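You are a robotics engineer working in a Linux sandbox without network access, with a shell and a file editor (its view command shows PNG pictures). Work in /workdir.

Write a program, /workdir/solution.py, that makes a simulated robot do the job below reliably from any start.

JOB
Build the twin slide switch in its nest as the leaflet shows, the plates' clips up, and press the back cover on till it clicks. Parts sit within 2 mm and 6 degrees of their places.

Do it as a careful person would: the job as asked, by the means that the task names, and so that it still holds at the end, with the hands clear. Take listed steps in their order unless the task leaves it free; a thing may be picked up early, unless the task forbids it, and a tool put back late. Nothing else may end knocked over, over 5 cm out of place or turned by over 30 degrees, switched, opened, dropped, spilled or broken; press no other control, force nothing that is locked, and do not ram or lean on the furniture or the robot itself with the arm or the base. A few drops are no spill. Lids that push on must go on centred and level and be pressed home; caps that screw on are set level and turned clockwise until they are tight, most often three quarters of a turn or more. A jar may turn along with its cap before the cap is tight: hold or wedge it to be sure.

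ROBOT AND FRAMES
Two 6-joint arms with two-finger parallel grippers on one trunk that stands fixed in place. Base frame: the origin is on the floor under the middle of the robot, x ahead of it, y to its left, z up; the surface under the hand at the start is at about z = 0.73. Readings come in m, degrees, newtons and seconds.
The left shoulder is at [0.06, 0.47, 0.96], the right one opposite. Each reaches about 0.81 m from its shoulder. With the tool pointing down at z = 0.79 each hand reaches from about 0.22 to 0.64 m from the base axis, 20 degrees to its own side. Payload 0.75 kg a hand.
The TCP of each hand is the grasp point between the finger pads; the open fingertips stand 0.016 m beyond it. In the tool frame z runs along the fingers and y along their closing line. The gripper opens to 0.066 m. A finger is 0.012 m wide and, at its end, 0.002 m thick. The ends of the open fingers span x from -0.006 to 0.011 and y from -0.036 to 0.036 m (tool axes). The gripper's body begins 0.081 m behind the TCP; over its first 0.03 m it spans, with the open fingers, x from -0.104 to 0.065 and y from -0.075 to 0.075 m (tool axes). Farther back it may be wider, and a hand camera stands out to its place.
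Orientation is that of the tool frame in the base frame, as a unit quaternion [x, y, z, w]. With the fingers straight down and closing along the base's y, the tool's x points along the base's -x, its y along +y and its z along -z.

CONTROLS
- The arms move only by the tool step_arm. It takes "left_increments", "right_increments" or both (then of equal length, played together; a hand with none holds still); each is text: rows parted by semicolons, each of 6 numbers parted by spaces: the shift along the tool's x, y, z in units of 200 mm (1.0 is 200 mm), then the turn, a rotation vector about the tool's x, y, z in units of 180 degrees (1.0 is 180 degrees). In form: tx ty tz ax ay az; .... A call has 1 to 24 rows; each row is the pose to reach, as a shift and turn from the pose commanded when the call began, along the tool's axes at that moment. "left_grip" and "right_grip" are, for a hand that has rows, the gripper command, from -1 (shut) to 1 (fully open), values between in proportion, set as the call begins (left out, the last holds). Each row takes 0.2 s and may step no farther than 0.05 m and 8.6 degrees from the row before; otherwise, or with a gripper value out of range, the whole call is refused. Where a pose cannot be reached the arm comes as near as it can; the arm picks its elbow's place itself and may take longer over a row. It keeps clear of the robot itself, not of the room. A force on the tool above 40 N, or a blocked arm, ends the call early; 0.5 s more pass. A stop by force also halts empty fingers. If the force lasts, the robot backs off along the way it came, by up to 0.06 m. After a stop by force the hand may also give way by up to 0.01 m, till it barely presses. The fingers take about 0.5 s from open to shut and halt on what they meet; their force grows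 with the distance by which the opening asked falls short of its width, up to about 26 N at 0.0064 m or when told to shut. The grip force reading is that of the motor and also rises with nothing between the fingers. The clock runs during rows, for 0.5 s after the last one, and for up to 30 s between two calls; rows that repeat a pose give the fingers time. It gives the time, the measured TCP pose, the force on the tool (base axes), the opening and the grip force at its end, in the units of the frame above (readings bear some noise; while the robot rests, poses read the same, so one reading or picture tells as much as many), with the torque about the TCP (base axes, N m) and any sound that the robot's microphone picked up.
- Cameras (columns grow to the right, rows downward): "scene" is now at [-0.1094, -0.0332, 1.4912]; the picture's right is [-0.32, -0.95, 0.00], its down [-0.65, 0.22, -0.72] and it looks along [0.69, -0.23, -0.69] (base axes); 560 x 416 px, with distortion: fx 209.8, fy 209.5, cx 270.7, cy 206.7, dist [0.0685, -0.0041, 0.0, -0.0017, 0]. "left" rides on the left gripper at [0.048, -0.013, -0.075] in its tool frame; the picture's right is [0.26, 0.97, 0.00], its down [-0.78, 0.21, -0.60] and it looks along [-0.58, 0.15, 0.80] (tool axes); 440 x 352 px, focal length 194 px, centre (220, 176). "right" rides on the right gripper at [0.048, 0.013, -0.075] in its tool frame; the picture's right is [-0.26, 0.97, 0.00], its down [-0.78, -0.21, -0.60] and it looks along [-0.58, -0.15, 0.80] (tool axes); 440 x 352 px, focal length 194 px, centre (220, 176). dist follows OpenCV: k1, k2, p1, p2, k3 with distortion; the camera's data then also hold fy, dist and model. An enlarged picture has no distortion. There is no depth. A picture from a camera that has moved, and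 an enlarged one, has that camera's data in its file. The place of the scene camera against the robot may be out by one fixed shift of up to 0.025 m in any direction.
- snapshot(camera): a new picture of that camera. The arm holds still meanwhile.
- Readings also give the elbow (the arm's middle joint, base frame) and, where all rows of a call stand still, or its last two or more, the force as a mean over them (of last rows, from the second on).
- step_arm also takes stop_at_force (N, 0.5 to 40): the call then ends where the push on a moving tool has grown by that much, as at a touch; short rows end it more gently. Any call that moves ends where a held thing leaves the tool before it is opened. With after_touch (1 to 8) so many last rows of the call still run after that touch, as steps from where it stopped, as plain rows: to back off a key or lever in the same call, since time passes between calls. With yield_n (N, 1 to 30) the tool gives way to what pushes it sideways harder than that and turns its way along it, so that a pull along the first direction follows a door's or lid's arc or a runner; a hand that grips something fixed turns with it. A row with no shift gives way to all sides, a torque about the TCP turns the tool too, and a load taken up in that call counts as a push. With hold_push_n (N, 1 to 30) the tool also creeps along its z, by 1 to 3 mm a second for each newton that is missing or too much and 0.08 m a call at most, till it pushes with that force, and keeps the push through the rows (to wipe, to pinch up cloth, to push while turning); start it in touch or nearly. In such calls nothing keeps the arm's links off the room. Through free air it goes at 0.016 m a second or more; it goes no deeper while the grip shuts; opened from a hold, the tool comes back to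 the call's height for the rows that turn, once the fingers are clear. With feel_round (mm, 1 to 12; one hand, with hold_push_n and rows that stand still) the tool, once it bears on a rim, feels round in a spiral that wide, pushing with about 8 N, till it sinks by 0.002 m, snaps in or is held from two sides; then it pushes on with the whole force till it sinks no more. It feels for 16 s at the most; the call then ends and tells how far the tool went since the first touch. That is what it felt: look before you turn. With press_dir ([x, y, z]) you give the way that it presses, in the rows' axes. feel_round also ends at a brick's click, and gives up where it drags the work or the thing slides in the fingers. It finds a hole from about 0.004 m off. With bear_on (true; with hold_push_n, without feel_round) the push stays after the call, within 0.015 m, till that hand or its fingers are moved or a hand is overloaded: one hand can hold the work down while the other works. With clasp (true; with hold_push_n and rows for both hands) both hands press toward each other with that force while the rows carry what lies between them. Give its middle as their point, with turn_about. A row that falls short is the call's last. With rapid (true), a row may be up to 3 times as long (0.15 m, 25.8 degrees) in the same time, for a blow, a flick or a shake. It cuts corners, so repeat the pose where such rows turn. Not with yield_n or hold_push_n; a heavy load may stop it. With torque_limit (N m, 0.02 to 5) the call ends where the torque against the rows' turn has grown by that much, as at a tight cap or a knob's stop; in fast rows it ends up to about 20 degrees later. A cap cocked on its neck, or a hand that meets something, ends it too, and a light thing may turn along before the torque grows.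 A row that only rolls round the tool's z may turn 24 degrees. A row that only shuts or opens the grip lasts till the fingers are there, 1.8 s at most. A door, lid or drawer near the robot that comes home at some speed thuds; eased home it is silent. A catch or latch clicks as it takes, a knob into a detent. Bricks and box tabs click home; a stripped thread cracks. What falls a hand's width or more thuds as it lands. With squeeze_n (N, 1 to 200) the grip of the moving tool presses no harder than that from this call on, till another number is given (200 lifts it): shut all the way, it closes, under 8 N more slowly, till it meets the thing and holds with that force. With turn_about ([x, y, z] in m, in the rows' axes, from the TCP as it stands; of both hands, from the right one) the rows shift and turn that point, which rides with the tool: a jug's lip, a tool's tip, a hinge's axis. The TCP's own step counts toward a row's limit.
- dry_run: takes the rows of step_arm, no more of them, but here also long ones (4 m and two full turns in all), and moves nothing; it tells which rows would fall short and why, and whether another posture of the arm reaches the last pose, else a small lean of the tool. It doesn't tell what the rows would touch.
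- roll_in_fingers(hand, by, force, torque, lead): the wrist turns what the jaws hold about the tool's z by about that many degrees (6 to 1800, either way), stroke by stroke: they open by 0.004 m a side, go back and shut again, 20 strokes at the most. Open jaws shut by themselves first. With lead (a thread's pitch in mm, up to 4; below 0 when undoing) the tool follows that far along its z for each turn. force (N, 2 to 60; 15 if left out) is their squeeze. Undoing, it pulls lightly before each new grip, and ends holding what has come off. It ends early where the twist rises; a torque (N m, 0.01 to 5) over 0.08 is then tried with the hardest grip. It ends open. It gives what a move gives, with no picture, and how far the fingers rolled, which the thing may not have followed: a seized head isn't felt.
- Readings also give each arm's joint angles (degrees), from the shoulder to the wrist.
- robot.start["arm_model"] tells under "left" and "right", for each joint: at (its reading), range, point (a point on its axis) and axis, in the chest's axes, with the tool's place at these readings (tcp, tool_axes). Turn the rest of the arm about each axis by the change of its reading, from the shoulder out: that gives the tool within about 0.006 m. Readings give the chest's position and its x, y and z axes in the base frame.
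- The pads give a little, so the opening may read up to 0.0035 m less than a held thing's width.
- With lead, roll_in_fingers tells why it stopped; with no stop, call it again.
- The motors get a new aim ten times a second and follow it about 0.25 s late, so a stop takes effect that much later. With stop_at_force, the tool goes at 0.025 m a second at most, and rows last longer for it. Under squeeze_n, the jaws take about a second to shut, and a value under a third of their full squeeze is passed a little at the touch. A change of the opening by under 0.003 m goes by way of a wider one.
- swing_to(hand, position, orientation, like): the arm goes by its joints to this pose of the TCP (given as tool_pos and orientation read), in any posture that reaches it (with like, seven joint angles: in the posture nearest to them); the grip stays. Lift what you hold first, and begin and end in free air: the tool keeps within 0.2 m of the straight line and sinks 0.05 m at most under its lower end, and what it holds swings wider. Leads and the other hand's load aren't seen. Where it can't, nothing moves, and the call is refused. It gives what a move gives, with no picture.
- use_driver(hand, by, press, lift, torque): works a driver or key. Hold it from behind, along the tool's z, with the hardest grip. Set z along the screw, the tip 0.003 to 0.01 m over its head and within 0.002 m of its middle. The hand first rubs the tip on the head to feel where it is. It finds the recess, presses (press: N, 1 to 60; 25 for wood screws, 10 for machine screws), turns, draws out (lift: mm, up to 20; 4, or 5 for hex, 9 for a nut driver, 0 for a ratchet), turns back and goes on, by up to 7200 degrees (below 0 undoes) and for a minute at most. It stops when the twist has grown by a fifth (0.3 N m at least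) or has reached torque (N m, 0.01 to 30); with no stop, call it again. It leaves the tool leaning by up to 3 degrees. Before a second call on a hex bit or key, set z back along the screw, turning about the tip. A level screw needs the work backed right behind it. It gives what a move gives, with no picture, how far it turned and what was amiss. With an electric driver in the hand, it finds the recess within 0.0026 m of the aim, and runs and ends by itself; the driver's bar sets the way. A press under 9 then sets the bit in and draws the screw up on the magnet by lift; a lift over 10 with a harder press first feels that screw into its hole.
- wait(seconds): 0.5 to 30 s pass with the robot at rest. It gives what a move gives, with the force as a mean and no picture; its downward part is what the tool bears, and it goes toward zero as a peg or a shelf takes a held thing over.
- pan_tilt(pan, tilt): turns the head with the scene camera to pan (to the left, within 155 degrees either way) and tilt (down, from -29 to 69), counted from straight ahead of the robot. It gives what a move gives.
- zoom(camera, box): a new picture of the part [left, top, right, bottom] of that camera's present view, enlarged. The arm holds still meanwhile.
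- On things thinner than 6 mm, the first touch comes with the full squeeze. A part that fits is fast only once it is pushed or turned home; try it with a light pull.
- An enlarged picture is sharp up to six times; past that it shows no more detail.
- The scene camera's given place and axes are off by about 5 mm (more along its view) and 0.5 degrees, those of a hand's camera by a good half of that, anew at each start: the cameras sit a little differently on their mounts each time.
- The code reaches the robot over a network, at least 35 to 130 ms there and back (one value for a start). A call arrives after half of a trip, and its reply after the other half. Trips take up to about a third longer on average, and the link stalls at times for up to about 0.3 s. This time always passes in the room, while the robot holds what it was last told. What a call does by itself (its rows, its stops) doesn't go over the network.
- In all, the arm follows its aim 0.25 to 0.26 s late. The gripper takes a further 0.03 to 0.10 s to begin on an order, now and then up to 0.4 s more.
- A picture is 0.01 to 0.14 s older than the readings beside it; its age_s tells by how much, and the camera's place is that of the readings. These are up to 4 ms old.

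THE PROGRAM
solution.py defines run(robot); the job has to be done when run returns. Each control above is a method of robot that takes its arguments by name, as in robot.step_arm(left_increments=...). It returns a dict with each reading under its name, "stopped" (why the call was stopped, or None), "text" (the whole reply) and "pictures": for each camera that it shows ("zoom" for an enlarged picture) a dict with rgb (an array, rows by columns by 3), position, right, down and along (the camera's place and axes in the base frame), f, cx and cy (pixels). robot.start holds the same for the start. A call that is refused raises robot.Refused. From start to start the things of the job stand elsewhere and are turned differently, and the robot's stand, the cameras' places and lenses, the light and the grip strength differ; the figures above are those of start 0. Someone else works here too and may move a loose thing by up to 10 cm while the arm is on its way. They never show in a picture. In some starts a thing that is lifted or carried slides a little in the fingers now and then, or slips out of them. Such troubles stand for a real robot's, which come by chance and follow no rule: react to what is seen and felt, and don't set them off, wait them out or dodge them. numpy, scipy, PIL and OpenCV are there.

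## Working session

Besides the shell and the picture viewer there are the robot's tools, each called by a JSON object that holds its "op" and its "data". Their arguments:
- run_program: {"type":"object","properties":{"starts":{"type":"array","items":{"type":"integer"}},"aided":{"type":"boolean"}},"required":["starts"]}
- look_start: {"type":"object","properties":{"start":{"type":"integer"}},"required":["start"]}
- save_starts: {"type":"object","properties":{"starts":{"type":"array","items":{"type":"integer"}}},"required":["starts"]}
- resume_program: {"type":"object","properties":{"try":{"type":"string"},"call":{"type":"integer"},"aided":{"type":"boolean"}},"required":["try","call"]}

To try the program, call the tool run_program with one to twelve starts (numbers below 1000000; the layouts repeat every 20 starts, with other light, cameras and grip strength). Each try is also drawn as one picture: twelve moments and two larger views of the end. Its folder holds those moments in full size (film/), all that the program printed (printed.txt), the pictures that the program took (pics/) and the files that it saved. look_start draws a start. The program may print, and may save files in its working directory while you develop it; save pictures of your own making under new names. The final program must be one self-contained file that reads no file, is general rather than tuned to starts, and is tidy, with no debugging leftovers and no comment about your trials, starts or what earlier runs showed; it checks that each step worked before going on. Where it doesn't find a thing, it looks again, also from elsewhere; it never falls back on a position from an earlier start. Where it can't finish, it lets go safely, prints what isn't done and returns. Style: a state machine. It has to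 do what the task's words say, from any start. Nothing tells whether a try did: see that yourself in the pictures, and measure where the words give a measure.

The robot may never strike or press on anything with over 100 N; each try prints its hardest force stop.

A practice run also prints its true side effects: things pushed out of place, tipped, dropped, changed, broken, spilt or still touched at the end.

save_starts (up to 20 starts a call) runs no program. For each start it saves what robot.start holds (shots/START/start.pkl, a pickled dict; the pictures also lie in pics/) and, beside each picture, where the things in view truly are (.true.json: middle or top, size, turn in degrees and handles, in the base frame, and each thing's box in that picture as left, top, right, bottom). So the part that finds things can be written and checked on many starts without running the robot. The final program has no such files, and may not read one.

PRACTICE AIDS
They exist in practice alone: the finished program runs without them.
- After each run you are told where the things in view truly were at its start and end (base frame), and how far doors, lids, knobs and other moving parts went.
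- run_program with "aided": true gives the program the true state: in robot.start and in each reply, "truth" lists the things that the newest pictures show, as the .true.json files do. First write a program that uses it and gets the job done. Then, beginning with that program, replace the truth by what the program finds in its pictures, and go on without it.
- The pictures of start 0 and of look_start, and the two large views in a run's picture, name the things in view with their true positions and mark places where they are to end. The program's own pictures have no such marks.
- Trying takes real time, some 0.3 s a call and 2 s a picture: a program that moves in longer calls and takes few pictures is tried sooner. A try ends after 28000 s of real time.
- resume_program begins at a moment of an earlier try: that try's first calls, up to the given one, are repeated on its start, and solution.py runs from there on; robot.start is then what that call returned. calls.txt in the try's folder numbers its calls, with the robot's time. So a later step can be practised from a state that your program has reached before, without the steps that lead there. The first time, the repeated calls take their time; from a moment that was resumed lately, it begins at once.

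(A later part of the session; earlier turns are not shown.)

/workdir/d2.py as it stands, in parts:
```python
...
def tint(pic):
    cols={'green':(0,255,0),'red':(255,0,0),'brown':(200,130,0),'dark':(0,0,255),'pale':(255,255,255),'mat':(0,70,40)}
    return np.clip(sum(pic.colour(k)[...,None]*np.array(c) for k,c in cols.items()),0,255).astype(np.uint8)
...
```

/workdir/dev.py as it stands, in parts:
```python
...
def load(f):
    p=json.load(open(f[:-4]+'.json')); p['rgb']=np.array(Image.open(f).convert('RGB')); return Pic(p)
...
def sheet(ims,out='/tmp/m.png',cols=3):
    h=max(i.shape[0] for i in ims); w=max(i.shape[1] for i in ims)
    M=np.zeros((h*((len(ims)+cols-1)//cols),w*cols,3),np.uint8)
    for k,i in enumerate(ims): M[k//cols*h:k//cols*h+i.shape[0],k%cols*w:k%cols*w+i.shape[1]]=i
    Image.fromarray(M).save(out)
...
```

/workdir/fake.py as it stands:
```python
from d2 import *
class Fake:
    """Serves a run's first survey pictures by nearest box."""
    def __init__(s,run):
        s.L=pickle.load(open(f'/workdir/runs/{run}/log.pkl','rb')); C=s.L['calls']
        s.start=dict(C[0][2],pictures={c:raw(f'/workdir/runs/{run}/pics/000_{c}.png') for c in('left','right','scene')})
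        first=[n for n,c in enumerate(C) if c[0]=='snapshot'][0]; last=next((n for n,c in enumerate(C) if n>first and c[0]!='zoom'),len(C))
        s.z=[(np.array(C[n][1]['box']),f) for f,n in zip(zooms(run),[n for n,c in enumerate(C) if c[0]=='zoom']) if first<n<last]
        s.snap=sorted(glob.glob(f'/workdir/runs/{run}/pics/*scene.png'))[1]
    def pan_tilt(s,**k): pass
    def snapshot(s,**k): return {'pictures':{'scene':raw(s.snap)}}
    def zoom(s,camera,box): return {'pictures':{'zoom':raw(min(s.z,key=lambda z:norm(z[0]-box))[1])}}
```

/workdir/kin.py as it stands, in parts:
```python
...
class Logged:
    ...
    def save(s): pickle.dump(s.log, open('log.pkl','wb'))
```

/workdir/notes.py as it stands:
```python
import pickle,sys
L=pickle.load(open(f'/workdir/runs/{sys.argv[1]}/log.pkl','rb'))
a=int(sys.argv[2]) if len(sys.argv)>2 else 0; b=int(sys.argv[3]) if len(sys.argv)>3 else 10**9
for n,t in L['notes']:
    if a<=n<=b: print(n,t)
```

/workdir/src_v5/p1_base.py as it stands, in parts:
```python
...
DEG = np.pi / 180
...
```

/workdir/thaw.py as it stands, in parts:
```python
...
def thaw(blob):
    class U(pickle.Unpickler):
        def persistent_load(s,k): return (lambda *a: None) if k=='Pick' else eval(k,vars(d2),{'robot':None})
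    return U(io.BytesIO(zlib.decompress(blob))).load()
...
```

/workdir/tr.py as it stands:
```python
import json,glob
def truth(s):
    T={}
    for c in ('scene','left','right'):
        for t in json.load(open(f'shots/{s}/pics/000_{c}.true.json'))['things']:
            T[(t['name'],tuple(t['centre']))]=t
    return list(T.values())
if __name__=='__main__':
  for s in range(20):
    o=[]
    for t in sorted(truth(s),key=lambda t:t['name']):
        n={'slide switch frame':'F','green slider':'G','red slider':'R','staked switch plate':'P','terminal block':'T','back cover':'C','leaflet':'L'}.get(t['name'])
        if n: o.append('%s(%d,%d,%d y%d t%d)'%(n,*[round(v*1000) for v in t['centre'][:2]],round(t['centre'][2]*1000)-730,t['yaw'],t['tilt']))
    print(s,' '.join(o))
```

View /tmp/m.png

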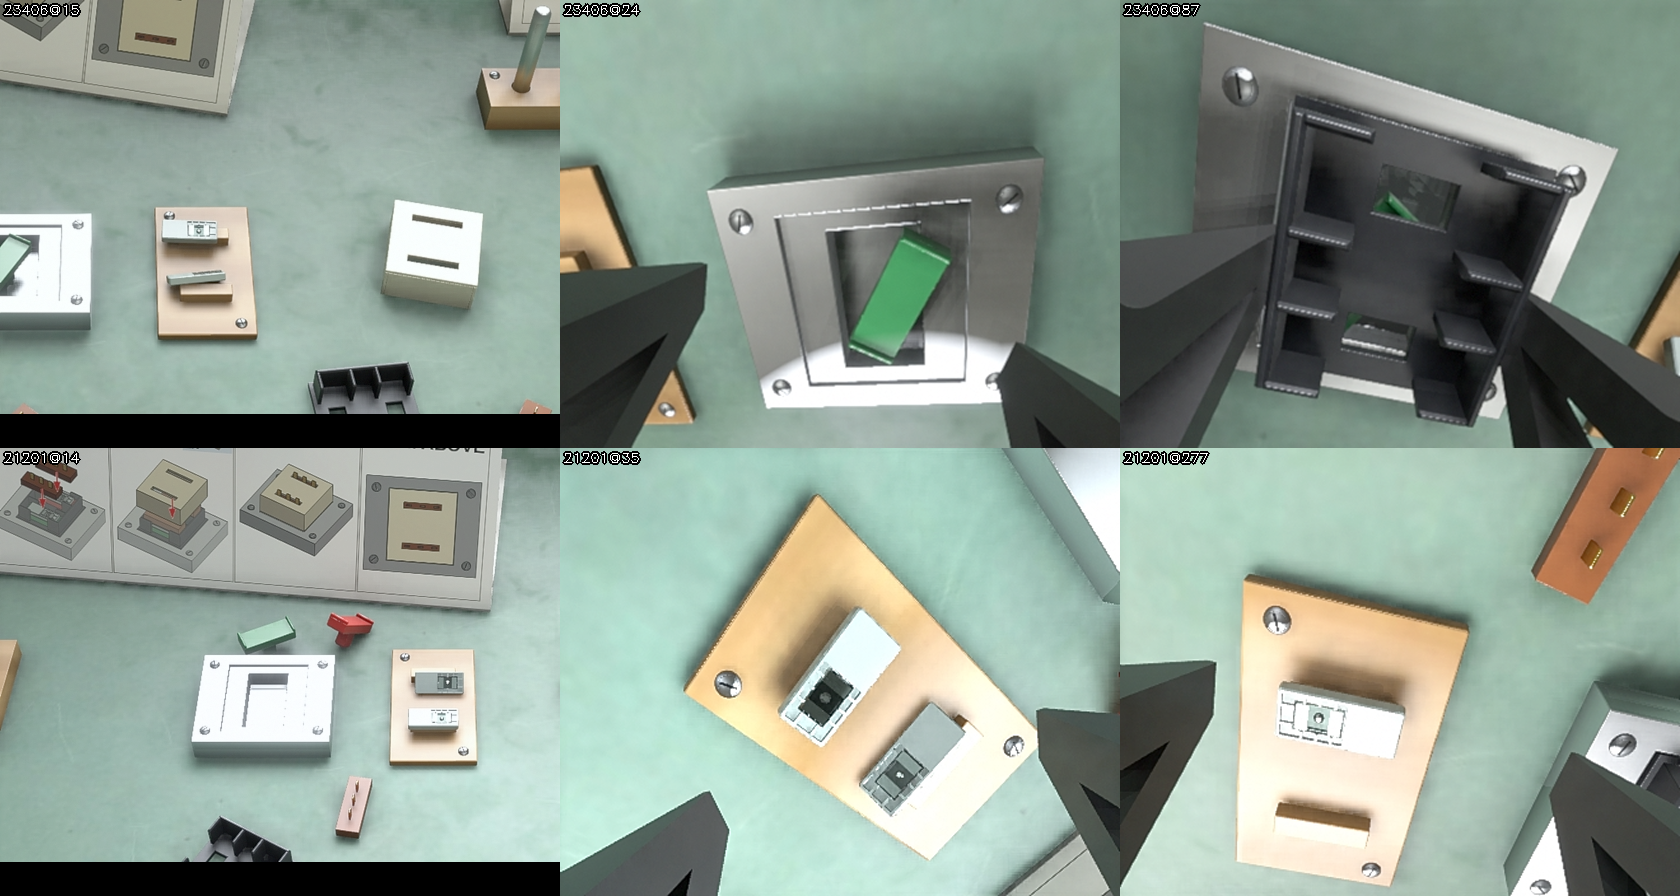

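```bash
cd /workdir && export OMP_NUM_THREADS=1 OPENBLAS_NUM_THREADS=1 && python3 brief.py 032_start24513; python3 brief.py 032_start26719;  python3 brief.py 032_start15516; cat thaw.py; cat ch.py
```

```text
032_start24513 
6:su
34:ch(frame 0.2 L 5) 34app(q0.79) 40gri 51a F0.6 67{q0.60 -0.1 0.0 -0.1 0.0 0.0 0.0}
67:ch(red 7.0 L 30) 67app(q0.93) 70gri 82set b2.3
92:ch(red 0.4 L 10) 92app(q0.86) 96gri 108a F-4.7 127{q0.85 -2.1 0.0 0.0 -0.0 -0.0 0.3}
127:ch(green 12.9 L 45) 127app(q0.47) 131gri 143set b-0.4
152:ch(green 0.1 L 5) 152app(q0.13)
157:su
167:ch(green 32.1 L 40) 167app(q0.85) 171gri 183set b2.2
193:ch(green 13.0 R 45) 193app(q0.80) 199gri 211set b3.4
221:ch(green 0.1 L 5) 221app(q0.87) 227gri 238a F-3.1 256{q0.78 -0.3 0.3 0.0 -0.0 -0.0 -0.0}
256:ch(plate 4.5 R 5) 256app(q0.88) 262app(q0.79) 266gri 277set b-0.6
286:ch(plate 0.4 L 10) 286app(q0.92) 292gri 303a F-0.8 w0.6@-1.4 o0.5@-1.2 o0.4@-1.1 o0.4@-0.9 327{q0.85 0.9 0.4 0.1 0.0 0.0 -0.0}
327:ch(plate 4.9 R 15) 327app(q0.88) 333gri 344set b0.2
355:ch(plate 0.2 L 5) 355app(q0.89) 361gri 372a F-0.2 w0.5@-1.4 o0.8@-1.6 o0.7@-1.2 o-1.0@-1.6 o0.7@-1.8 o0.1@-1.5 399{q0.78 -1.7 -0.0 0.1 0.0 -0.0 0.1}
399:ch(plate 0.3 L 5) 399app(q0.71) 402gri w1.1@0.3 o0.5@0.5 o0.2@0.7 418{q0.75 -0.2 -0.1 0.0 0.0 -0.0 -0.2}
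418:ch(terminal 0.5 L 10) 418app(q0.86) 421gri 433a F0.0 449{q0.68 -0.1 -0.1 0.1 0.0 0.0 0.1}
449:ch(terminal 0.1 L 5) 449app(q0.90) 453gri 465a F0.7 481{q0.72 -0.8 -0.4 0.0 -0.0 0.0 -0.1}
481:ch(cover 5.6 R 10) 481app(q0.90) 487gri 498set b-1.1
507:ch(cover 1.2 L 5) 507app(q0.71) 513gri 524a F-1.1 541!HEARD snap! 545{q0.69 -0.1 0.3 -0.2 -0.0 0.1 -0.1} 545pre P4:-0.0 P8:-0.2 P12:-0.3 561che 561fin
032_start26719 
6:su
36:ch(frame 4.2 L 5) 36app(q0.78) 42app(q0.83) 48gri 55!the fingers missed the frame! 55rec
59:su
71:ch(frame 4.2 L 5) 71app(q0.78) 75gri 85<-2 -0 -3 -0 2 -0> 87set b2.6
97:ch(frame 0.1 R 5) 97app(q0.79) 103gri 116a 118<-0 0 7 0 2 0> 126!the right arm was held up! 126rec
130:su
142:ch(frame 0.1 R 5) 142app(q0.47) 146gri 157a F2.7 ~2.7 ~-0.0 F-0.0 177{q0.61 -0.9 0.5 0.2 0.1 -0.1 -0.3}
177:ch(red 3.8 R 35) 177app(q0.88) 180gri 192a F-0.3 212{q0.79 2.0 -0.4 0.0 -0.0 0.0 -0.2}
212:ch(green 4.0 L 0) 212app(q0.76) 218gri 230set b2.2
240:ch(green 0.0 R 0) 240app(q0.81) 246gri 256<-1 -0 -1 -0 -6 -1> 258a 260<1 0 3 0 2 -0> F-3.7 277{q0.81 -1.5 -0.3 0.0 -0.0 -0.0 -0.3}
277:ch(plate 0.3 R 10) 277app(q0.83) 280app(q0.90) 283gri 294set b0.7
304:ch(plate 0.3 R 10) 304app(q0.92) 307gri 318a F0.0 w0.3@-1.2 o0.2@-0.9 339{q0.83 -0.3 -0.3 0.1 0.0 -0.0 -0.4}
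339:ch(plate 0.0 R 0) 339app(q0.82) 342gri 353a F3.1 w1.2@0.2 o1.6@0.4 o-0.3@0.3 376{q0.78 -0.1 -0.6 0.1 0.0 -0.0 -0.5}
376:ch(terminal 0.2 R 10) 376app(q0.83) 379gri 390a F0.2 406{q0.73 0.4 0.2 0.1 0.0 0.0 0.1}
406:ch(terminal 10.0 R 30) 406app(q0.78) 409gri 420set b1.8
430:ch(terminal 0.0 R 0) 430app(q0.91) 433gri 444a F1.3 461{q0.81 0.6 -0.4 0.1 0.0 0.0 0.1}
461:ch(cover 1.0 R 5) 461app(q0.85) 465gri 476a F-0.6 497{q0.85 0.1 -0.5 0.0 0.2 -0.0 -0.0} 497pre 507!HEARD snap! P4:-0.1 P8:-0.3 P12:-0.4 513che 513fin
032_start15516 
6:su
35:ch(frame 4.1 L 0) 35app(q0.75) 41gri 52set b0.7
62:ch(frame 0.1 R 5) 62app(q0.81) 68gri 81a F0.7 97{q0.68 -0.1 0.0 -0.0 -0.1 -0.1 -0.0}
97:ch(red 0.4 R 10) 97app(q0.90) 100gri 112a F-5.4 131{q0.79 0.6 0.1 0.0 -0.0 0.0 -0.1}
131:ch(green 1.5 R 20) 131app(q0.86) 134gri 145a F-5.3 164{q0.74 -0.5 0.5 0.0 -0.0 -0.0 0.2}
164:ch(plate 0.7 R 10) 164app(q0.80) 167gri 178a F0.5 w0.4@0.6 o-0.3@0.5 201{q0.82 -0.4 0.5 0.1 0.0 -0.0 -0.6}
201:ch(plate 5.3 R 10) 201app(q0.84) 205gri 216set b0.3
227:ch(plate 0.2 R 5) 227app(q0.87) 230gri 241a F1.0 w-0.5@0.8 o-0.6@0.7 o-0.4@0.8 o-0.1@0.8 266{q0.79 -0.3 -0.8 0.1 -0.0 0.0 0.7}
266:ch(terminal 0.8 R 20) 266app(q0.87) 270gri 281a F0.6 297{q0.76 0.5 -0.1 0.1 0.0 -0.0 0.1}
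297:ch(terminal 8.9 L 35) 297app(q0.78) 303gri 314set b0.2
325:ch(terminal 0.0 R 0) 325app(q0.91) 331gri 344a F1.2 360{q0.82 0.2 -0.4 0.1 0.0 0.0 -0.1}
360:ch(cover 2.2 R 15) 360app(q0.92) 365gri 377a F-0.0 398{q0.86 0.1 0.5 0.1 -0.3 -0.1 -0.2} 398pre 408!HEARD snap! P4:-0.0 P8:-0.2 P12:-0.2 414che 414fin
from d2 import *
import d2,io,zlib
def thaw(blob):
    class U(pickle.Unpickler):
        def persistent_load(s,k): return (lambda *a: None) if k=='Pick' else eval(k,vars(d2),{'robot':None})
    return U(io.BytesIO(zlib.decompress(blob))).load()
def job_at(run,n,name=None):
    L=pickle.load(open(f'runs/{run}/log.pkl','rb')); return thaw([s for s in L['states'] if s[0]>=n and name in(None,s[1])][0][2])
exec(open('src/devjob.py').read().split('def show_pose')[1].join(['def show_pose','']).split("if globals().get('RESUME')")[0])
# python3 ch.py RUN a b near|far : truth (y off the nest's middle, z) of slider, plate, terminal in one channel, and the frame's y
import pickle,numpy as np,sys
L=pickle.load(open(f'/workdir/runs/{sys.argv[1]}/log.pkl','rb')); a,b=int(sys.argv[2]),int(sys.argv[3]); x0=.472 if sys.argv[4]=='near' else .508
st={n:t.split()[0] for n,t in L['notes'] if t.split()[0].isupper() and ' t=' in t}
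fr=[x for x in L['calls'][-1][2]['truth'] if 'frame' in x['name'] or 'cover' in x['name']] or [x for c in L['calls'][::-1] for x in c[2].get('truth',[]) if 'frame' in x['name']]
y0=round((fr[0]['centre'][1]*1e3+80)/50)*50-80; old={}; o=''
for n,c in enumerate(L['calls'][a:b+1],a):
    s=''
    for x in c[2].get('truth',[]):
        p=np.round(np.array(x['centre'])*1e3); k=[w for w in('frame','slider','plate','terminal','cover') if w in x['name'] and 'punch' not in x['name']]
        if not k or abs(p[1]-y0)>12 or p[2]>790 or abs(p[0]-(490 if k[0] in('frame','cover') else x0*1e3))>8: continue
        v='%s%d@%d'%(k[0][0].upper(),p[1]-y0,p[2]-700)+('/%d'%x['tilt'] if x['tilt']>1 else '')
        if old.get(k[0])!=v: s+=' '+v; old[k[0]]=v
    if s or n in st: o+=' |%d%s'%(n,s)+(' '+st[n][:4] if n in st else '')
print(sys.argv[1],o)
```

```bash
cd /workdir && export OMP_NUM_THREADS=1 OPENBLAS_NUM_THREADS=1 && python3 ch.py 032_start24513 100 563 far; python3 ch.py 032_start24513 230 563 near; python3 notes.py 032_start24513 303 327 | cut -c1-170 | grep -v 'sink\|bias\|learn\|fixture'; python3 notes.py 032_start26719 48 56 | cut -c1-170;  python3 notes.py 032_start26719 116 131 | cut -c1-170| grep -v 'bias\|learn'; python3 tt.py 032_start26719 48 60 frame left;  python3 tt.py 032_start26719 116 132 frame right
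```

```text
032_start24513  |100 F0@56 |103 LIFT |106 CARR |108 ALIG |111 S0@90 |113 S1@71 |114 S0@70 |115 S0@71 |116 INSE |117 S-1@89 |118 S0@67 |119 S-1@64 |120 F-1@56 S-1@61 |121 S0@57 |122 S-1@55 RELE |124 S-1@49 |125 INSP |127 APPR |131 GRIP |138 LIFT |141 CARR |143 SET_ |152 APPR |157 SURV |167 APPR |171 GRIP |178 LIFT |181 CARR |183 SET_ |193 APPR |199 GRIP |206 LIFT |209 CARR |211 SET_ |221 APPR |227 GRIP |234 LIFT |237 CARR |238 ALIG |246 INSE |250 S-1@48 |251 S-1@49 RELE |254 INSP |256 APPR |262 APPR |266 GRIP |273 LIFT |276 CARR |277 SET_ |286 APPR |292 GRIP |299 LIFT |302 CARR |303 ALIG |308 P-2@74 |310 P-3@74 |311 INSE |313 P-3@70 |314 P-4@68 |315 P-2@63 |316 S-3@49 P-3@62 |317 S-3@48 P-3@60 CENT |318 S-1@48 P-1@60 |319 F0@56 P-1@61 |323 S-1@49 RELE |324 P-1@60 |325 INSP |327 APPR |333 GRIP |340 LIFT |343 CARR |344 SET_ |355 APPR |361 GRIP |368 LIFT |371 CARR |372 ALIG |380 INSE |383 S-1@48 |384 S-1@49 |385 S-1@48 |386 S-2@48 |387 CENT |388 S-1@48 |392 S-1@49 |393 S-1@48 |395 RELE |396 S-1@49 |397 INSP |399 APPR |402 GRIP |409 S-1@48 CENT |411 F-1@56 S-2@48 P-2@60 |414 RELE |415 S-2@49 |416 INSP |418 APPR |421 GRIP |428 LIFT |431 CARR |433 ALIG |438 T-1@80 |441 INSE |443 T-1@76 |444 T-1@73 RELE |445 T-1@74 |446 S-2@48 T0@72 |447 INSP |449 APPR |453 GRIP |460 LIFT |463 CARR |465 ALIG |473 INSE |476 F0@57 P-1@60 RELE |477 F0@56 |479 INSP |481 APPR |487 GRIP |494 LIFT |497 CARR |498 SET_ |507 APPR |513 GRIP |520 LIFT |523 CARR |524 ALIG |529 C0@83 |531 C-1@83 |532 INSE |534 C0@79 |535 C0@76 |536 F1@56 S-1@48 T1@72 C1@74 |537 F0@56 C0@69 |538 C0@67 |539 F1@56 C1@65 |540 F0@56 T0@72 C0@63/2 RELE |541 F0@57/2 S-2@49/2 P-1@61/2 T0@73/2 |542 F0@56 S-2@48 P-1@60 T0@72 C0@63 |543 INSP |545 PRES |556 F-1@56 P-2@60 T-1@72 C-1@63 |558 C0@63 |559 F0@56 |560 F-1@56 C-1@63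 |561 FINI
032_start24513  |230 F-1@56 |234 LIFT |237 CARR |238 ALIG |243 S-1@72/2 |244 S-1@71/2 |246 INSE |247 S-3@90/4 |248 S-1@67/2 |249 S-1@63/2 |250 S0@62/2 |251 S0@57/2 RELE |252 S-1@57/2 |253 S-1@49 |254 INSP |256 APPR |262 APPR |266 GRIP |273 LIFT |276 CARR |277 SET_ |286 APPR |292 GRIP |299 LIFT |302 CARR |303 ALIG |311 INSE |317 S-1@48 CENT |319 F0@56 |322 S0@48 |323 S0@49 RELE |325 INSP |327 APPR |333 GRIP |340 LIFT |343 CARR |344 SET_ |355 APPR |361 GRIP |368 LIFT |371 CARR |372 ALIG |377 P2@75 |380 INSE |382 P2@70 |383 S0@48 P3@68 |384 S0@49 P2@64 |385 P2@63 |386 S-1@49/2 |387 P1@62/2 CENT |388 S3@49 P3@61/2 |389 S2@48 P2@61 |392 S2@49 |393 S3@49 P3@61/2 |394 S2@48 P2@61 |395 RELE |396 S2@49 P2@60 |397 INSP |399 APPR |402 GRIP |409 P2@61 CENT |411 F-1@56 S0@49 P0@61 |414 RELE |415 P0@60 |416 INSP |418 APPR |421 GRIP |428 LIFT |431 CARR |433 ALIG |441 INSE |444 RELE |447 INSP |449 APPR |453 GRIP |460 LIFT |463 CARR |465 ALIG |470 T-1@80 |471 T0@79 |472 T-1@80 |473 INSE |475 T0@75 |476 F0@57 S1@48 T0@73 RELE |477 F0@56 S1@49 T1@72 |478 S1@48 P1@60 |479 INSP |481 APPR |487 GRIP |494 LIFT |497 CARR |498 SET_ |507 APPR |513 GRIP |520 LIFT |523 CARR |524 ALIG |529 C0@83 |531 C-1@83 |532 INSE |534 C0@79 |535 C0@76 |536 F1@56 S2@48 C1@74 |537 F0@56 C0@69 |538 C0@67 |539 F1@56 C1@65 |540 F0@56 S1@49 C0@63/2 RELE |541 F0@57/2 S1@49/2 P0@61/2 T0@73/2 |542 F0@56 S1@48 P0@60 T0@72 C0@63 |543 INSP |545 PRES |556 F-1@56 S0@48 C-1@63 |557 S1@48 |558 C0@63 |559 F0@56 |560 F-1@56 C-1@63 |561 FINI
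303 ALIGN t=568
305     near 0.71 far 0.88 apart 0.17 [ 0.77 -0.24 -1.32 -0.16  0.94 -0.03]
305   in hand q 0.71 moved [ 0.07  0.01 -0.02 -0.   -0.02  0.01] gap 15.7
305   frame q 0.63 [ 0.23  0.04 15.8  -0.    0.    0.13]
308   swing end [-0.71  0.55  0.13  0.24  0.02 -0.23]
309   lower_to miss [-0.52  0.46  0.13  0.21  0.04 -0.22] q [ -38.   57.   50.  -11.   66. -129.] travel [ 0.25  3.29 -2.4  -0.77  0.72  0.6 ]
311     near 0.75 far 0.85 apart 0.15 [ 0.54 -0.17 -0.97 -0.1  -0.28  0.08]
311   in hand q 0.75 moved [-0.01  0.01 -0.03 -0.   -0.01  0.01] gap 15.7
311   frame q 0.62 [ 0.23  0.3  15.8   0.    0.    0.14]
311 INSERT t=577
313   lower_to miss [ 0.53 -0.15  0.13 -0.17 -0.11 -0.23] q [ -38.   57.   50.  -12.   65. -128.] travel [-0.25  2.62 -1.2   0.78 -0.65 -0.6 ]
317   FELT [ 0.81  0.83 -0.83  0.14  0.19  0.2 ]
317 CENTRE t=584
319   CENTRE wide 0.6 at -1.4
321     near 0.62 far 0.75 apart 0.30 [ 0.27 -0.05 -1.12 -0.04 -2.54 -0.08]
321   in hand q 0.62 moved [ 0.01  0.   -0.01 -0.   -0.    0.01] gap 15.7
321   frame q 0.56 [ 0.09  0.26 15.8  -0.   -0.    0.21]
321   CENTRE off 0.5 at -1.2
322   CENTRE off 0.4 at -1.1
323   CENTRE off 0.4 at -0.9
323 RELEASE t=608
325 INSPECT t=612
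327   frame q 0.58 [-0.28  0.41 15.8  -0.   -0.    0.05]
327     near 0.85 far 0.85 apart 0.03 [ 0.02 -0.03  0.23  0.45 -0.63 -0.03]
327   SEATED switch plate q 0.85 [ 0.89  0.37  0.06  0.01  0.02 -0.01]
327 CHOOSE t=613
327   part switch plate pick cost 4.9 right lean 15 (on part 15) width 17 open 29 q [ 38.  62.  47.  11.  61. 125.]
327 APPROACH t=613
48   located q 0.83 [431.7  13.3 740.8] yaw 59 tilt 0 options 0.76/0.83 0.83/0.83
48   pick cost 7.6 right lean 9 (on part 5) width 54 open 66 q [ 56.  60.  50.  -3.  61. -96.]
48 GRIP t=113
51     near 0.72 far 0.73 apart 0.04 [ 0.03 -0.02 -0.   -0.02  0.29  0.03]
51   low look q 0.72 [ 0.16 -0.34  0.02 -0.07  0.29 -0.  ]
53   lower_to miss [-0.31  0.48  1.05  0.2  -0.36 -0.  ] q [ 56.  60.  51.  -3.  61. -96.] travel [-0.25  2.75 -1.4   0.83 -0.74 -0.6 ]
55   gap 56.599999999999994 of 54.0
55 TROUBLE the fingers missed the frame
55 RECOVER t=124
116 ALIGN t=239
118     near 0.31 far 0.67 apart 2.28 [0.05 0.06 7.07 0.22 1.99 0.15]
118   in hand q 0.67 moved [-0.02  0.05  7.05  0.22  1.97  0.17] gap 53.1
118   fixture nest q 0.65 seen 0.38 far 0.45 [ 2.   -0.04 -0.3 ] spread [1.24 1.29 1.1  0.64 0.53 0.58]
121   swing end [ 0.57 -0.05  0.06 -0.09 -0.    0.04]
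122   lower_to miss [ 0.19  0.35 -0.24 -0.12  0.03  0.01] q [  43.   56.   52.   -0.   69. -141.] travel [ 0.25  3.4  -2.6  -0.77  0.86  0.6 ]
124     near 0.66 far 0.67 apart 0.06 [-0.07  0.03  0.21  0.21 -0.19  0.07]
124   in hand q 0.66 moved [0.01 0.01 0.01 0.01 0.   0.  ] gap 53.1
124   fixture nest q 0.69 seen 0.49 far 0.70 [-0.04 -0.01 -0.01] spread [1.05 1.08 1.02 0.61 0.48 0.51]
124 INSERT t=248
126   STOPPED stopped (right hand): the held thing left the tool; the commanded pose is now the measured one
126 TROUBLE the right arm was held up
126 RECOVER t=251
130 SURVEY t=257
48 zoom     [([0.413, 0.018, 0.74], -120.0, 0)]
49 step_arm [0.2174, 0.5455, 1.0006] [1.3, 0.0, -0.1] 0.0661 116.9 [([0.413, 0.018, 0.74], -120.0, 0)]
50 wait [0.2174, 0.5455, 1.0006] [1.5, 0.6, -0.5] 0.0661 118.0 [([0.413, 0.018, 0.74], -120.0, 0)]
51 zoom     [([0.413, 0.018, 0.74], -120.0, 0)]
52 swing_to [0.2174, 0.5456, 1.0006] [1.6, 0.9, -1.0] 0.0661 120.5 [([0.413, 0.018, 0.74], -120.0, 0)]
53 swing_to [0.2174, 0.5455, 1.0006] [1.1, -0.1, -0.7] 0.0661 121.4 [([0.413, 0.018, 0.74], -120.0, 0)]
54 swing_to [0.2174, 0.5455, 1.0006] [1.5, 0.0, -0.8] 0.0661 122.3 [([0.413, 0.018, 0.74], -120.0, 0)]
55 step_arm [0.2174, 0.5455, 1.0007] [1.1, 0.8, 0.3] 0.0661 123.8 [([0.413, 0.018, 0.741], -120.0, 1)]
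56 swing_to [0.2174, 0.5455, 1.0007] [1.8, 0.5, -0.7] 0.0661 124.8 [([0.413, 0.018, 0.741], -120.0, 1)]
57 swing_to [0.2174, 0.5455, 1.0007] [2.1, 1.6, -0.3] 0.0661 125.6 [([0.413, 0.018, 0.741], -120.0, 1)]
58 step_arm [0.2174, 0.5455, 1.0007] [0.7, -0.1, -1.2] 0.0661 126.4 [([0.413, 0.018, 0.74], -120.0, 0)]
59 step_arm [0.2174, 0.5455, 1.0007] [1.5, 0.7, -1.2] 0.0661 129.1 [([0.413, 0.018, 0.74], -120.0, 0)]
60 step_arm [0.2175, 0.5455, 1.0008] [1.3, 0.5, 0.4] 0.0661 134.7 [([0.413, 0.018, 0.74], -120.0, 0)]
116 step_arm [0.486, -0.0801, 0.7975] [8.4, 7.7, -1.4] 0.0531 238.8 [([0.492, -0.081, 0.774], -90.0, 2)]
117 wait [0.4856, -0.0802, 0.7958] [10.5, 9.8, -1.8] 0.0531 240.1 [([0.492, -0.081, 0.773], -90.0, 2)]
118 zoom     [([0.492, -0.081, 0.773], -90.0, 2)]
119 step_arm [0.4843, -0.0784, 0.8073] [-6.7, -5.4, -0.1] 0.0531 243.6 [([0.49, -0.079, 0.784], -90.0, 1)]
120 swing_to [0.4848, -0.079, 0.8079] [16.6, 15.1, -3.9] 0.0531 244.5 [([0.49, -0.079, 0.785], -90.0, 2)]
121 swing_to [0.4853, -0.0792, 0.7864] [-15.8, -13.5, 2.0] 0.0531 245.4 [([0.491, -0.08, 0.763], -90.0, 0)]
122 wait [0.4849, -0.0788, 0.7861] [-9.3, -9.0, 1.6] 0.0531 246.6 [([0.49, -0.08, 0.763], -90.0, 0)]
123 wait [0.4849, -0.0787, 0.786] [-7.4, -7.7, 2.1] 0.0531 247.7 [([0.49, -0.08, 0.763], -90.0, 0)]
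124 zoom     [([0.49, -0.08, 0.763], -90.0, 0)]
125 swing_to [0.4847, -0.0792, 0.8041] [16.9, 15.2, -3.7] 0.0531 250.3 [([0.49, -0.08, 0.778], -90.0, 1)]
126 swing_to [0.4844, -0.0793, 0.8056] [-0.6, -1.3, 0.9] 0.0 251.1 [([0.49, -0.08, 0.756], -90.0, 0)]
127 swing_to [0.4843, -0.0794, 0.8055] [4.9, 5.0, 1.7] 0.0 252.0 [([0.49, -0.08, 0.756], -90.0, 0)]
128 swing_to [0.4843, -0.0794, 0.8055] [-3.1, -2.5, -1.5] 0.0 252.8 [([0.49, -0.08, 0.756], -90.0, 0)]
129 step_arm [0.4843, -0.0793, 0.8058] [-3.4, -2.7, -1.6] 0.066 254.0 [([0.49, -0.08, 0.756], -90.0, 0)]
130 step_arm [0.4842, -0.0794, 0.8496] [-4.5, -4.1, -3.1] 0.066 256.6 [([0.49, -0.08, 0.756], -90.0, 0)]
131 step_arm [0.3295, -0.5191, 1.0231] [10.2, -1.0, 2.8] 0.066 262.3 [([0.49, -0.08, 0.756], -90.0, 0)]
132 step_arm [0.2116, -0.5476, 0.9996] [-0.4, 2.2, -4.0] 0.066 265.1 [([0.49, -0.08, 0.756], -90.0, 0)]
```

```bash
cd /workdir && cat d2.py t_sc.py; ls runs | tr '\n' ' ' | tail -c 1500; du -sh runs; df -h /workdir | tail -1
```

```text
import os
def dbg(*a): pass
for _f in ('p1_base','p2_shapes','p3_vision','p4_arm','p5_plan','p6_job'):
    if os.path.exists(f'/workdir/src/{_f}.py'): exec(compile(open(f'/workdir/src/{_f}.py').read(),_f,'exec'))
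import json,glob,pickle,time,sys
from PIL import Image
np.set_printoptions(precision=2, suppress=True, linewidth=200)
def raw(f):
    p=json.load(open(f[:-4]+'.json')); p['rgb']=np.array(Image.open(f).convert('RGB')); return p
def load(f): return Picture(raw(f))
def zooms(run):
    fs=sorted(glob.glob(f'/workdir/runs/{run}/pics/*zoom.png'),key=lambda f:int(f.split('/')[-1].split('_')[0])); p=f'/workdir/runs/{run}/log.pkl'
    return fs[-sum(c[0]=='zoom' for c in pickle.load(open(p,'rb'))['calls']):] if os.path.exists(p) else fs
class Stub:
    def __init__(s,run):
        s.L=pickle.load(open(f'/workdir/runs/{run}/log.pkl','rb')); s.start=dict(s.L['calls'][0][2],pictures={c:raw(f'/workdir/runs/{run}/pics/000_{c}.png') for c in('left','right','scene')})
def draw(pic,items,scale=1.0,gain=1.3,text='',others=()):
    im=cv2.resize((255*(pic.rgb/255.)**(1/gain)).astype(np.uint8),None,fx=scale,fy=scale,interpolation=cv2.INTER_CUBIC)
    for k,(sh,T) in enumerate(items):
        P,E,w,_=edges_in_view(pic,sh,T,[o for j,o in enumerate(items) if j!=k]+list(others))
        for p,ww in zip(pic.pixels(apply(T,P)),w):
            cv2.circle(im,tuple((((p+.5)*scale-.5)*16).astype(int)),10,[(255,0,255),(255,255,0),(0,80,255)][k%3] if ww==1 else (0,255,255),-1,cv2.LINE_AA,4)
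    cv2.putText(im,text,(3,14),0,.45,(0,0,0),3); cv2.putText(im,text,(3,14),0,.45,(255,255,255),1)
    return im
def sheet(ims,cols=3,out='/tmp/m.png'):
    h=max(i.shape[0] for i in ims); w=max(i.shape[1] for i in ims)
    M=np.zeros((h*((len(ims)+cols-1)//cols),w*cols,3),np.uint8)
    for k,i in enumerate(ims): M[k//cols*h:k//cols*h+i.shape[0],k%cols*w:k%cols*w+i.shape[1]]=i
    Image.fromarray(M).save(out)
def tint(pic):
    cols={'green':(0,255,0),'red':(255,0,0),'brown':(200,130,0),'dark':(0,0,255),'pale':(255,255,255),'mat':(0,70,40)}
    return np.clip(sum(pic.colour(k)[...,None]*np.array(c) for k,c in cols.items()),0,255).astype(np.uint8)
exec(open('/workdir/tr.py').read().split('if __name')[0])
import fake,d2
from fake import *
_s=d2.search; rec=[]
def S(pic,shape,*a,**k):
    r=_s(pic,shape,*a,**k); rec.append((pic,shape,r,colour_match(pic,shape,r.pose,a[0],a[4]))); return r
d2.search=S
only=os.environ.get('K','')
for run in sys.argv[1:]:
    rec.clear(); t0=time.time(); B=Bench(Fake(run)); B.survey([s.kind for s in STEPS],0); T=truth(int(run.split('start')[1])%20)
    o='%s %.0fs n%d'%(run,time.time()-t0,len(B.things))
    off=np.median([th.centre-min(T,key=lambda t:norm(t['centre']-th.centre))['centre'] for th in B.loose],0)*[1,1,0]
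    for th in B.things:
        k=min((k for k,r in enumerate(rec) if r[1] is th.kind.shape and norm(apply(r[2].pose,r[1].centre)-th.centre)<.03),key=lambda k:-rec[k][2].quality+50*norm(apply(rec[k][2].pose,rec[k][1].centre)-th.centre)//1)
        pic,shape,r,cm=rec[k]; c=th.centre-off; t=min(T,key=lambda t:norm(t['centre']-c))
        false=max([x[2].quality for x in rec if x[1] is shape and all(norm(apply(x[2].pose,shape.centre)-o.centre)>.03 for o in B.things if o.kind.shape is shape)],default=0)
        tilt=np.arccos(min(1,th.pose[2,2]))/DEG; yaw=np.arctan2(th.pose[1,0],th.pose[0,0])/DEG; e=(c-t['centre'])/MM
        bad=th in B.loose and (norm(e)>12 or abs(tilt-t['tilt'])>15 or abs((yaw-t['yaw']+90)%180-90)>15)
        if bad or r.quality<.55 or false>.45 or (only and only in th.kind.name):
            o+=' | %s q%.2f c%.2f f%.2f'%(th.kind.name[:7],r.quality,cm,false)
            if th in B.loose: o+=' e%s y%.0f t%.0f/%d%s'%(np.round(e).astype(int),(yaw-t['yaw']+180)%360-180,tilt,t['tilt'],' BAD'*bool(bad))
    print(o,flush=True)
002_start1 003_start0 004_start0 005_start0 006_start0 006_start1 006_start2 006_start3 006_start4 006_start5 006_start6 006_start7 006_start8 006_start9 007_start0 008_start0 009_start0 010_start0 011_start11 011_start31 012_start9 013_start0 013_start1 013_start2 013_start20 014_start0 014_start1 015_start0 016_start0 016_start1 017_start2 018_start2 019_start2 020_start0 020_start13 020_start6 021_start10 021_start14 022_start10 022_start14 022_start3 023_start10 023_start14 023_start3 024_start10 025_start10 025_start14 025_start3 025_start8 026_start0 026_start1 026_start13 026_start14 026_start15 026_start3 026_start6 026_start9 027_start0 027_start1 027_start14 027_start15 027_start2 027_start3 027_start4 027_start6 028_start11 028_start12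 028_start16 028_start17 028_start18 028_start19 028_start5 028_start7 029_start21 029_start22 029_start25 029_start29 029_start32 029_start36 029_start37 029_start39 030_start1040 030_start2041 030_start3046 030_start4053 030_start5049 030_start6064 030_start7055 030_start8078 031_start11102 031_start12207 031_start13311 031_start14412 031_start15516 031_start16617 031_start17709 031_start18805 032_start15516 032_start20100 032_start21201 032_start22303 032_start23406 032_start24513 032_start25618 032_start26719 1.8G	runs
/dev/vda        252G  3.3G   78G   4% /
```

```bash
cd /workdir && cat fake.py tr.py; for r in runs/02[6-9]* runs/03*; do ls $r/pics 2>/dev/null | wc -l; done | tr '\n' ' '; python3 - <<'E'
import pickle,glob,re
for f in sorted(glob.glob('runs/02[6-9]*/log.pkl')+glob.glob('runs/03*/log.pkl')):
    L=pickle.load(open(f,'rb'))
    t=[t for n,t in L['notes'] if t.startswith('  found')][0]
    k=re.findall(r'([a-z]{3})\[',t)
    miss=[a for a,c in (('nes',1),('rac',1),('hol',1),('fra',1),('bac',1),('red',1),('gre',1),('ter',2),('swi',2)) if k.count(a)<c]
    qs=[float(t.split()[2]) for n,t in L['notes'] if t.startswith('  located')]
    if miss or min(qs)<.55: print(f[5:-8],miss,[q for q in qs if q<.55][:6])
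E
```

```text
from d2 import *
class Fake:
    """Serves a run's first survey pictures by nearest box."""
    def __init__(s,run):
        s.L=pickle.load(open(f'/workdir/runs/{run}/log.pkl','rb')); C=s.L['calls']
        s.start=dict(C[0][2],pictures={c:raw(f'/workdir/runs/{run}/pics/000_{c}.png') for c in('left','right','scene')})
        first=[n for n,c in enumerate(C) if c[0]=='snapshot'][0]; last=next((n for n,c in enumerate(C) if n>first and c[0]!='zoom'),len(C))
        s.z=[(np.array(C[n][1]['box']),f) for f,n in zip(zooms(run),[n for n,c in enumerate(C) if c[0]=='zoom']) if first<n<last]
        s.snap=sorted(glob.glob(f'/workdir/runs/{run}/pics/*scene.png'))[1]
    def pan_tilt(s,**k): pass
    def snapshot(s,**k): return {'pictures':{'scene':raw(s.snap)}}
    def zoom(s,camera,box): return {'pictures':{'zoom':raw(min(s.z,key=lambda z:norm(z[0]-box))[1])}}
import json,glob
def truth(s):
    T={}
    for c in ('scene','left','right'):
        for t in json.load(open(f'shots/{s}/pics/000_{c}.true.json'))['things']:
            T[(t['name'],tuple(t['centre']))]=t
    return list(T.values())
if __name__=='__main__':
  for s in range(20):
    o=[]
    for t in sorted(truth(s),key=lambda t:t['name']):
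        n={'slide switch frame':'F','green slider':'G','red slider':'R','staked switch plate':'P','terminal block':'T','back cover':'C','leaflet':'L'}.get(t['name'])
        if n: o.append('%s(%d,%d,%d y%d t%d)'%(n,*[round(v*1000) for v in t['centre'][:2]],round(t['centre'][2]*1000)-730,t['yaw'],t['tilt']))
    print(s,' '.join(o))
232 54 186 188 182 168 230 158 168 168 144 182 354 164 156 186 156 194 178 170 164 174 418 164 164 160 190 164 174 212 166 168 258 180 212 176 178 152 172 170 152 160 150 180 192 156 198 170 160 162 514 146 190 216 160 224 026_start13 [] [0.01]
027_start15 [] [0.06]
027_start2 [] [0.19, 0.27, 0.32, 0.32, 0.3, 0.33]
027_start3 [] [0.13]
027_start4 [] [0.06]
028_start11 [] [0.02]
028_start18 [] [0.53]Traceback (most recent call last):
  File "<stdin>", line 8, in <module>
ValueError: min() iterable argument is empty
```

```bash
cd /workdir && python3 - <<'E'
import pickle,glob,re
for f in sorted(glob.glob('runs/02[6-9]*/log.pkl')+glob.glob('runs/03*/log.pkl')):
    L=pickle.load(open(f,'rb'))
    t=[t for n,t in L['notes'] if t.startswith('  found')][0]
    k=re.findall(r'([a-z]{3})\[',t)
    miss=[a for a,c in (('nes',1),('rac',1),('hol',1),('fra',1),('bac',1),('red',1),('gre',1),('ter',2),('swi',2)) if k.count(a)<c]
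    qs=[float(t.split()[2]) for n,t in L['notes'] if t.startswith('  located')]+[1]
    if f>'runs/029' and (miss or min(qs)<.55): print(f[5:-8],miss,[q for q in qs if q<.55][:6])
E
cat > a_.py <<'E'
from fake import *
ims=[]
for run in ('032_start23406','032_start21201','032_start24513','031_start12207'):
    F=Fake(run); p=load(F.z[0][1]); ims+= [p.rgb.astype(np.uint8),tint(p)]
    print(run,p.rgb.shape,np.median(p.rgb,(0,1)))
sheet(ims,4)
E
export OMP_NUM_THREADS=1 OPENBLAS_NUM_THREADS=1; python3 a_.py; python3 -c "
from PIL import Image; im=Image.open('/tmp/m.png'); print(im.size); im.resize((1800,im.size[1]*1800//im.size[0])).save('/tmp/m.png')"
```

```text
029_start32 [] [0.46]
029_start36 [] [0.02, 0.5, 0.51]
030_start1040 [] [0.46, 0.31]
031_start14412 [] [0.01]
031_start15516 [] [0.15]
032_start21201 ['gre'] [0.14, 0.17, 0.36, 0.15, 0.15, 0.37]
032_start23406 ['gre'] []
032_start24513 [] [0.47, 0.13]
032_start26719 [] [0.47]
032_start23406 (414, 560, 3) [114. 132. 116.]
032_start21201 (414, 560, 3) [136. 155. 146.]
032_start24513 (414, 560, 3) [100. 111.  96.]
031_start12207 (414, 560, 3) [113. 130. 109.]
(2240, 828)
```

View /tmp/m.png

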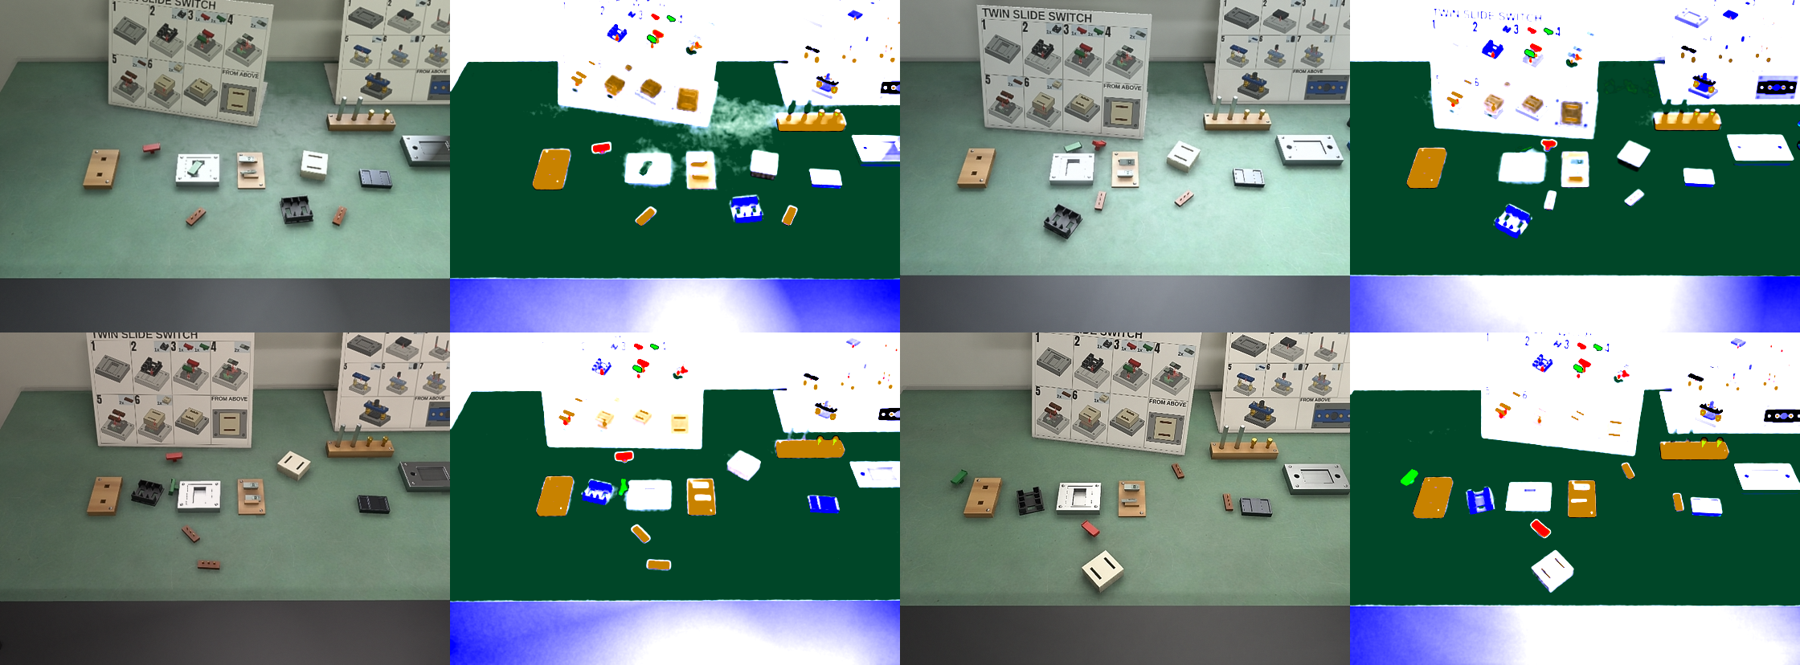

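```bash
cd /workdir && cat sl.py; python3 sl.py $(ls runs | grep '^02[89]\|^03') | cut -c1-260 | awk 'NF>1'
```

```text
# slides in the fingers and troubles
import pickle,numpy as np,sys,re,os
for r in sys.argv[1:]:
    if not os.path.exists(f'runs/{r}/log.pkl'): continue
    L=pickle.load(open(f'runs/{r}/log.pkl','rb')); part=st=''; o=''
    for n,t in L['notes']:
        if t.startswith('  part '): part=t.split()[1]
        if t[0]!=' ': st=t.split()[0]
        m=re.match(r'  in hand q (\S+) moved \[(.*)\]',t)
        if m:
            v=np.array(m.group(2).split(),float)
            if np.linalg.norm(v[:3])>2 or np.linalg.norm(v[3:])>6: o+=f' {n}:{part}/{st[:4]}{np.round(v).astype(int).tolist()}'.replace(', ',',')
        if 'TROUBLE' in t or 'HEARD' in t and 'snap' not in t: o+=f' {n}:!{t.strip()[8:50]}!'
    if o: print(r,o)
028_start17  390:back/ALIG[0,0,0,0,-8,0]
028_start5  37:!no hand can get at the frame! 53:!no hand can get at the frame! 66:!no hand can get at the frame! 79:!no hand can get at the frame! 92:!no hand can get at the frame! 105:!no hand can get at the frame! 118:!no hand can get at the frame! 131:!no 
030_start1040  55:frame/ALIG[1,0,7,0,1,0] 285:!no hand can get at the switch plate!
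030_start2041  400:terminal/ALIG[0,0,3,0,-2,0]
030_start7055  197:!the fingers missed the switch plate!
031_start16617  56:frame/ALIG[0,0,6,0,2,0]
031_start17709  141:frame/SET_[-1,0,9,0,2,0] 507:back/LIFT[2,0,6,0,0,0]
031_start18805  113:red/SET_[-1,0,3,-1,-3,0]
032_start20100  52:frame/LIFT[-1,0,4,0,0,0]
032_start21201  55:frame/ALIG[0,0,6,1,0,0]
032_start23406  147:frame/ALIG[0,0,-1,0,9,0] 154:frame/SET_[0,0,0,0,6,0] 170:!the fingers missed the frame! 220:!the fingers missed the frame! 246:!the fingers missed the frame! 273:!the fingers missed the frame! 300:!the fingers missed the frame!
032_start25618  149:green/ALIG[0,0,4,0,0,0]
032_start26719  55:!the fingers missed the frame! 85:frame/LIFT[-2,0,-3,0,2,0] 118:frame/ALIG[0,0,7,0,2,0] 126:!the right arm was held up! 260:green/ALIG[1,0,3,0,2,0]
```

```bash
cd /workdir && cp -r src src_v6 && cat ed.py
sed -i "s/return (lambda \*a: None) if k=='Pick'/return type('P',(tuple,),{'__new__':lambda c,*a: tuple.__new__(c,a)}) if k=='Pick'/" thaw.py
cat > a_.py <<'E'
from thaw import *
for f in sorted(glob.glob('runs/03[12]*/log.pkl')):
    L=pickle.load(open(f,'rb')); m=np.zeros(6)
    for s in L['states']:
        if s[1]=='insert':
            j=thaw(s[2]); m=np.maximum(m,np.abs(j.arm.extra_lag).max(0)/DEG)
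    z=[float(t.split('[')[1].split(']')[0].split()[2]) for n,t in L['notes'] if 'swing end' in t]
    print(f[5:-8],m,'z',min(z),max(z))
E
export OMP_NUM_THREADS=1 OPENBLAS_NUM_THREADS=1; python3 a_.py
```

```text
class F:
    def __init__(s,n): s.p='/workdir/src/'+n+'.py'; s.s=open(s.p).read()
    def __call__(s,a,b,n=1):
        assert s.s.count(a)==n,(a,s.s.count(a)); s.s=s.s.replace(a,b); open(s.p,'w').write(s.s)
    def between(s,a,b,new):
        assert s.s.count(a)==1,(a,s.s.count(a)); i=s.s.index(a); j=s.s.index(b,i); s.s=s.s[:i]+new+s.s[j:]; open(s.p,'w').write(s.s)
p1,p2,p3,p4,p5,p6=map(F,('p1_base','p2_shapes','p3_vision','p4_arm','p5_plan','p6_job'))
031_start11102 [0.05 0.18 0.39 0.18 0.55 0.28] z -0.07 1.49
031_start12207 [0.06 0.11 0.18 0.14 0.17 0.22] z -0.01 0.93
031_start13311 [0.03 0.08 0.18 0.15 0.21 0.21] z 0.01 0.75
031_start14412 [0.05 0.14 0.16 0.13 0.28 0.13] z 0.27 1.31
031_start15516 [0.1  0.09 0.12 0.19 0.15 0.32] z -0.09 0.65
031_start16617 [0.08 0.12 0.21 0.13 0.36 0.24] z -0.64 1.81
031_start17709 [0.06 0.14 0.23 0.2  0.4  0.21] z -1.47 1.05
031_start18805 [0.05 0.23 0.29 0.19 0.41 0.22] z -0.63 1.36
032_start15516 [0.03 0.11 0.23 0.11 0.13 0.16] z -0.58 0.75
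032_start20100 [0.06 0.22 0.52 0.08 0.51 0.12] z -1.09 2.53
032_start21201 [0.05 0.13 0.27 0.1  0.21 0.12] z -0.23 1.33
032_start22303 [0.05 0.2  0.33 0.27 0.45 0.42] z -0.55 1.89
032_start23406 [0.08 1.29 0.5  0.17 0.29 0.13] z 0.74 4.81
032_start24513 [0.08 0.21 0.31 0.13 0.38 0.17] z -0.87 0.31
032_start25618 [0.11 0.09 0.21 0.22 0.2  0.25] z 0.14 0.81
032_start26719 [0.04 0.13 0.23 0.13 0.2  0.16] z -0.31 0.76
```

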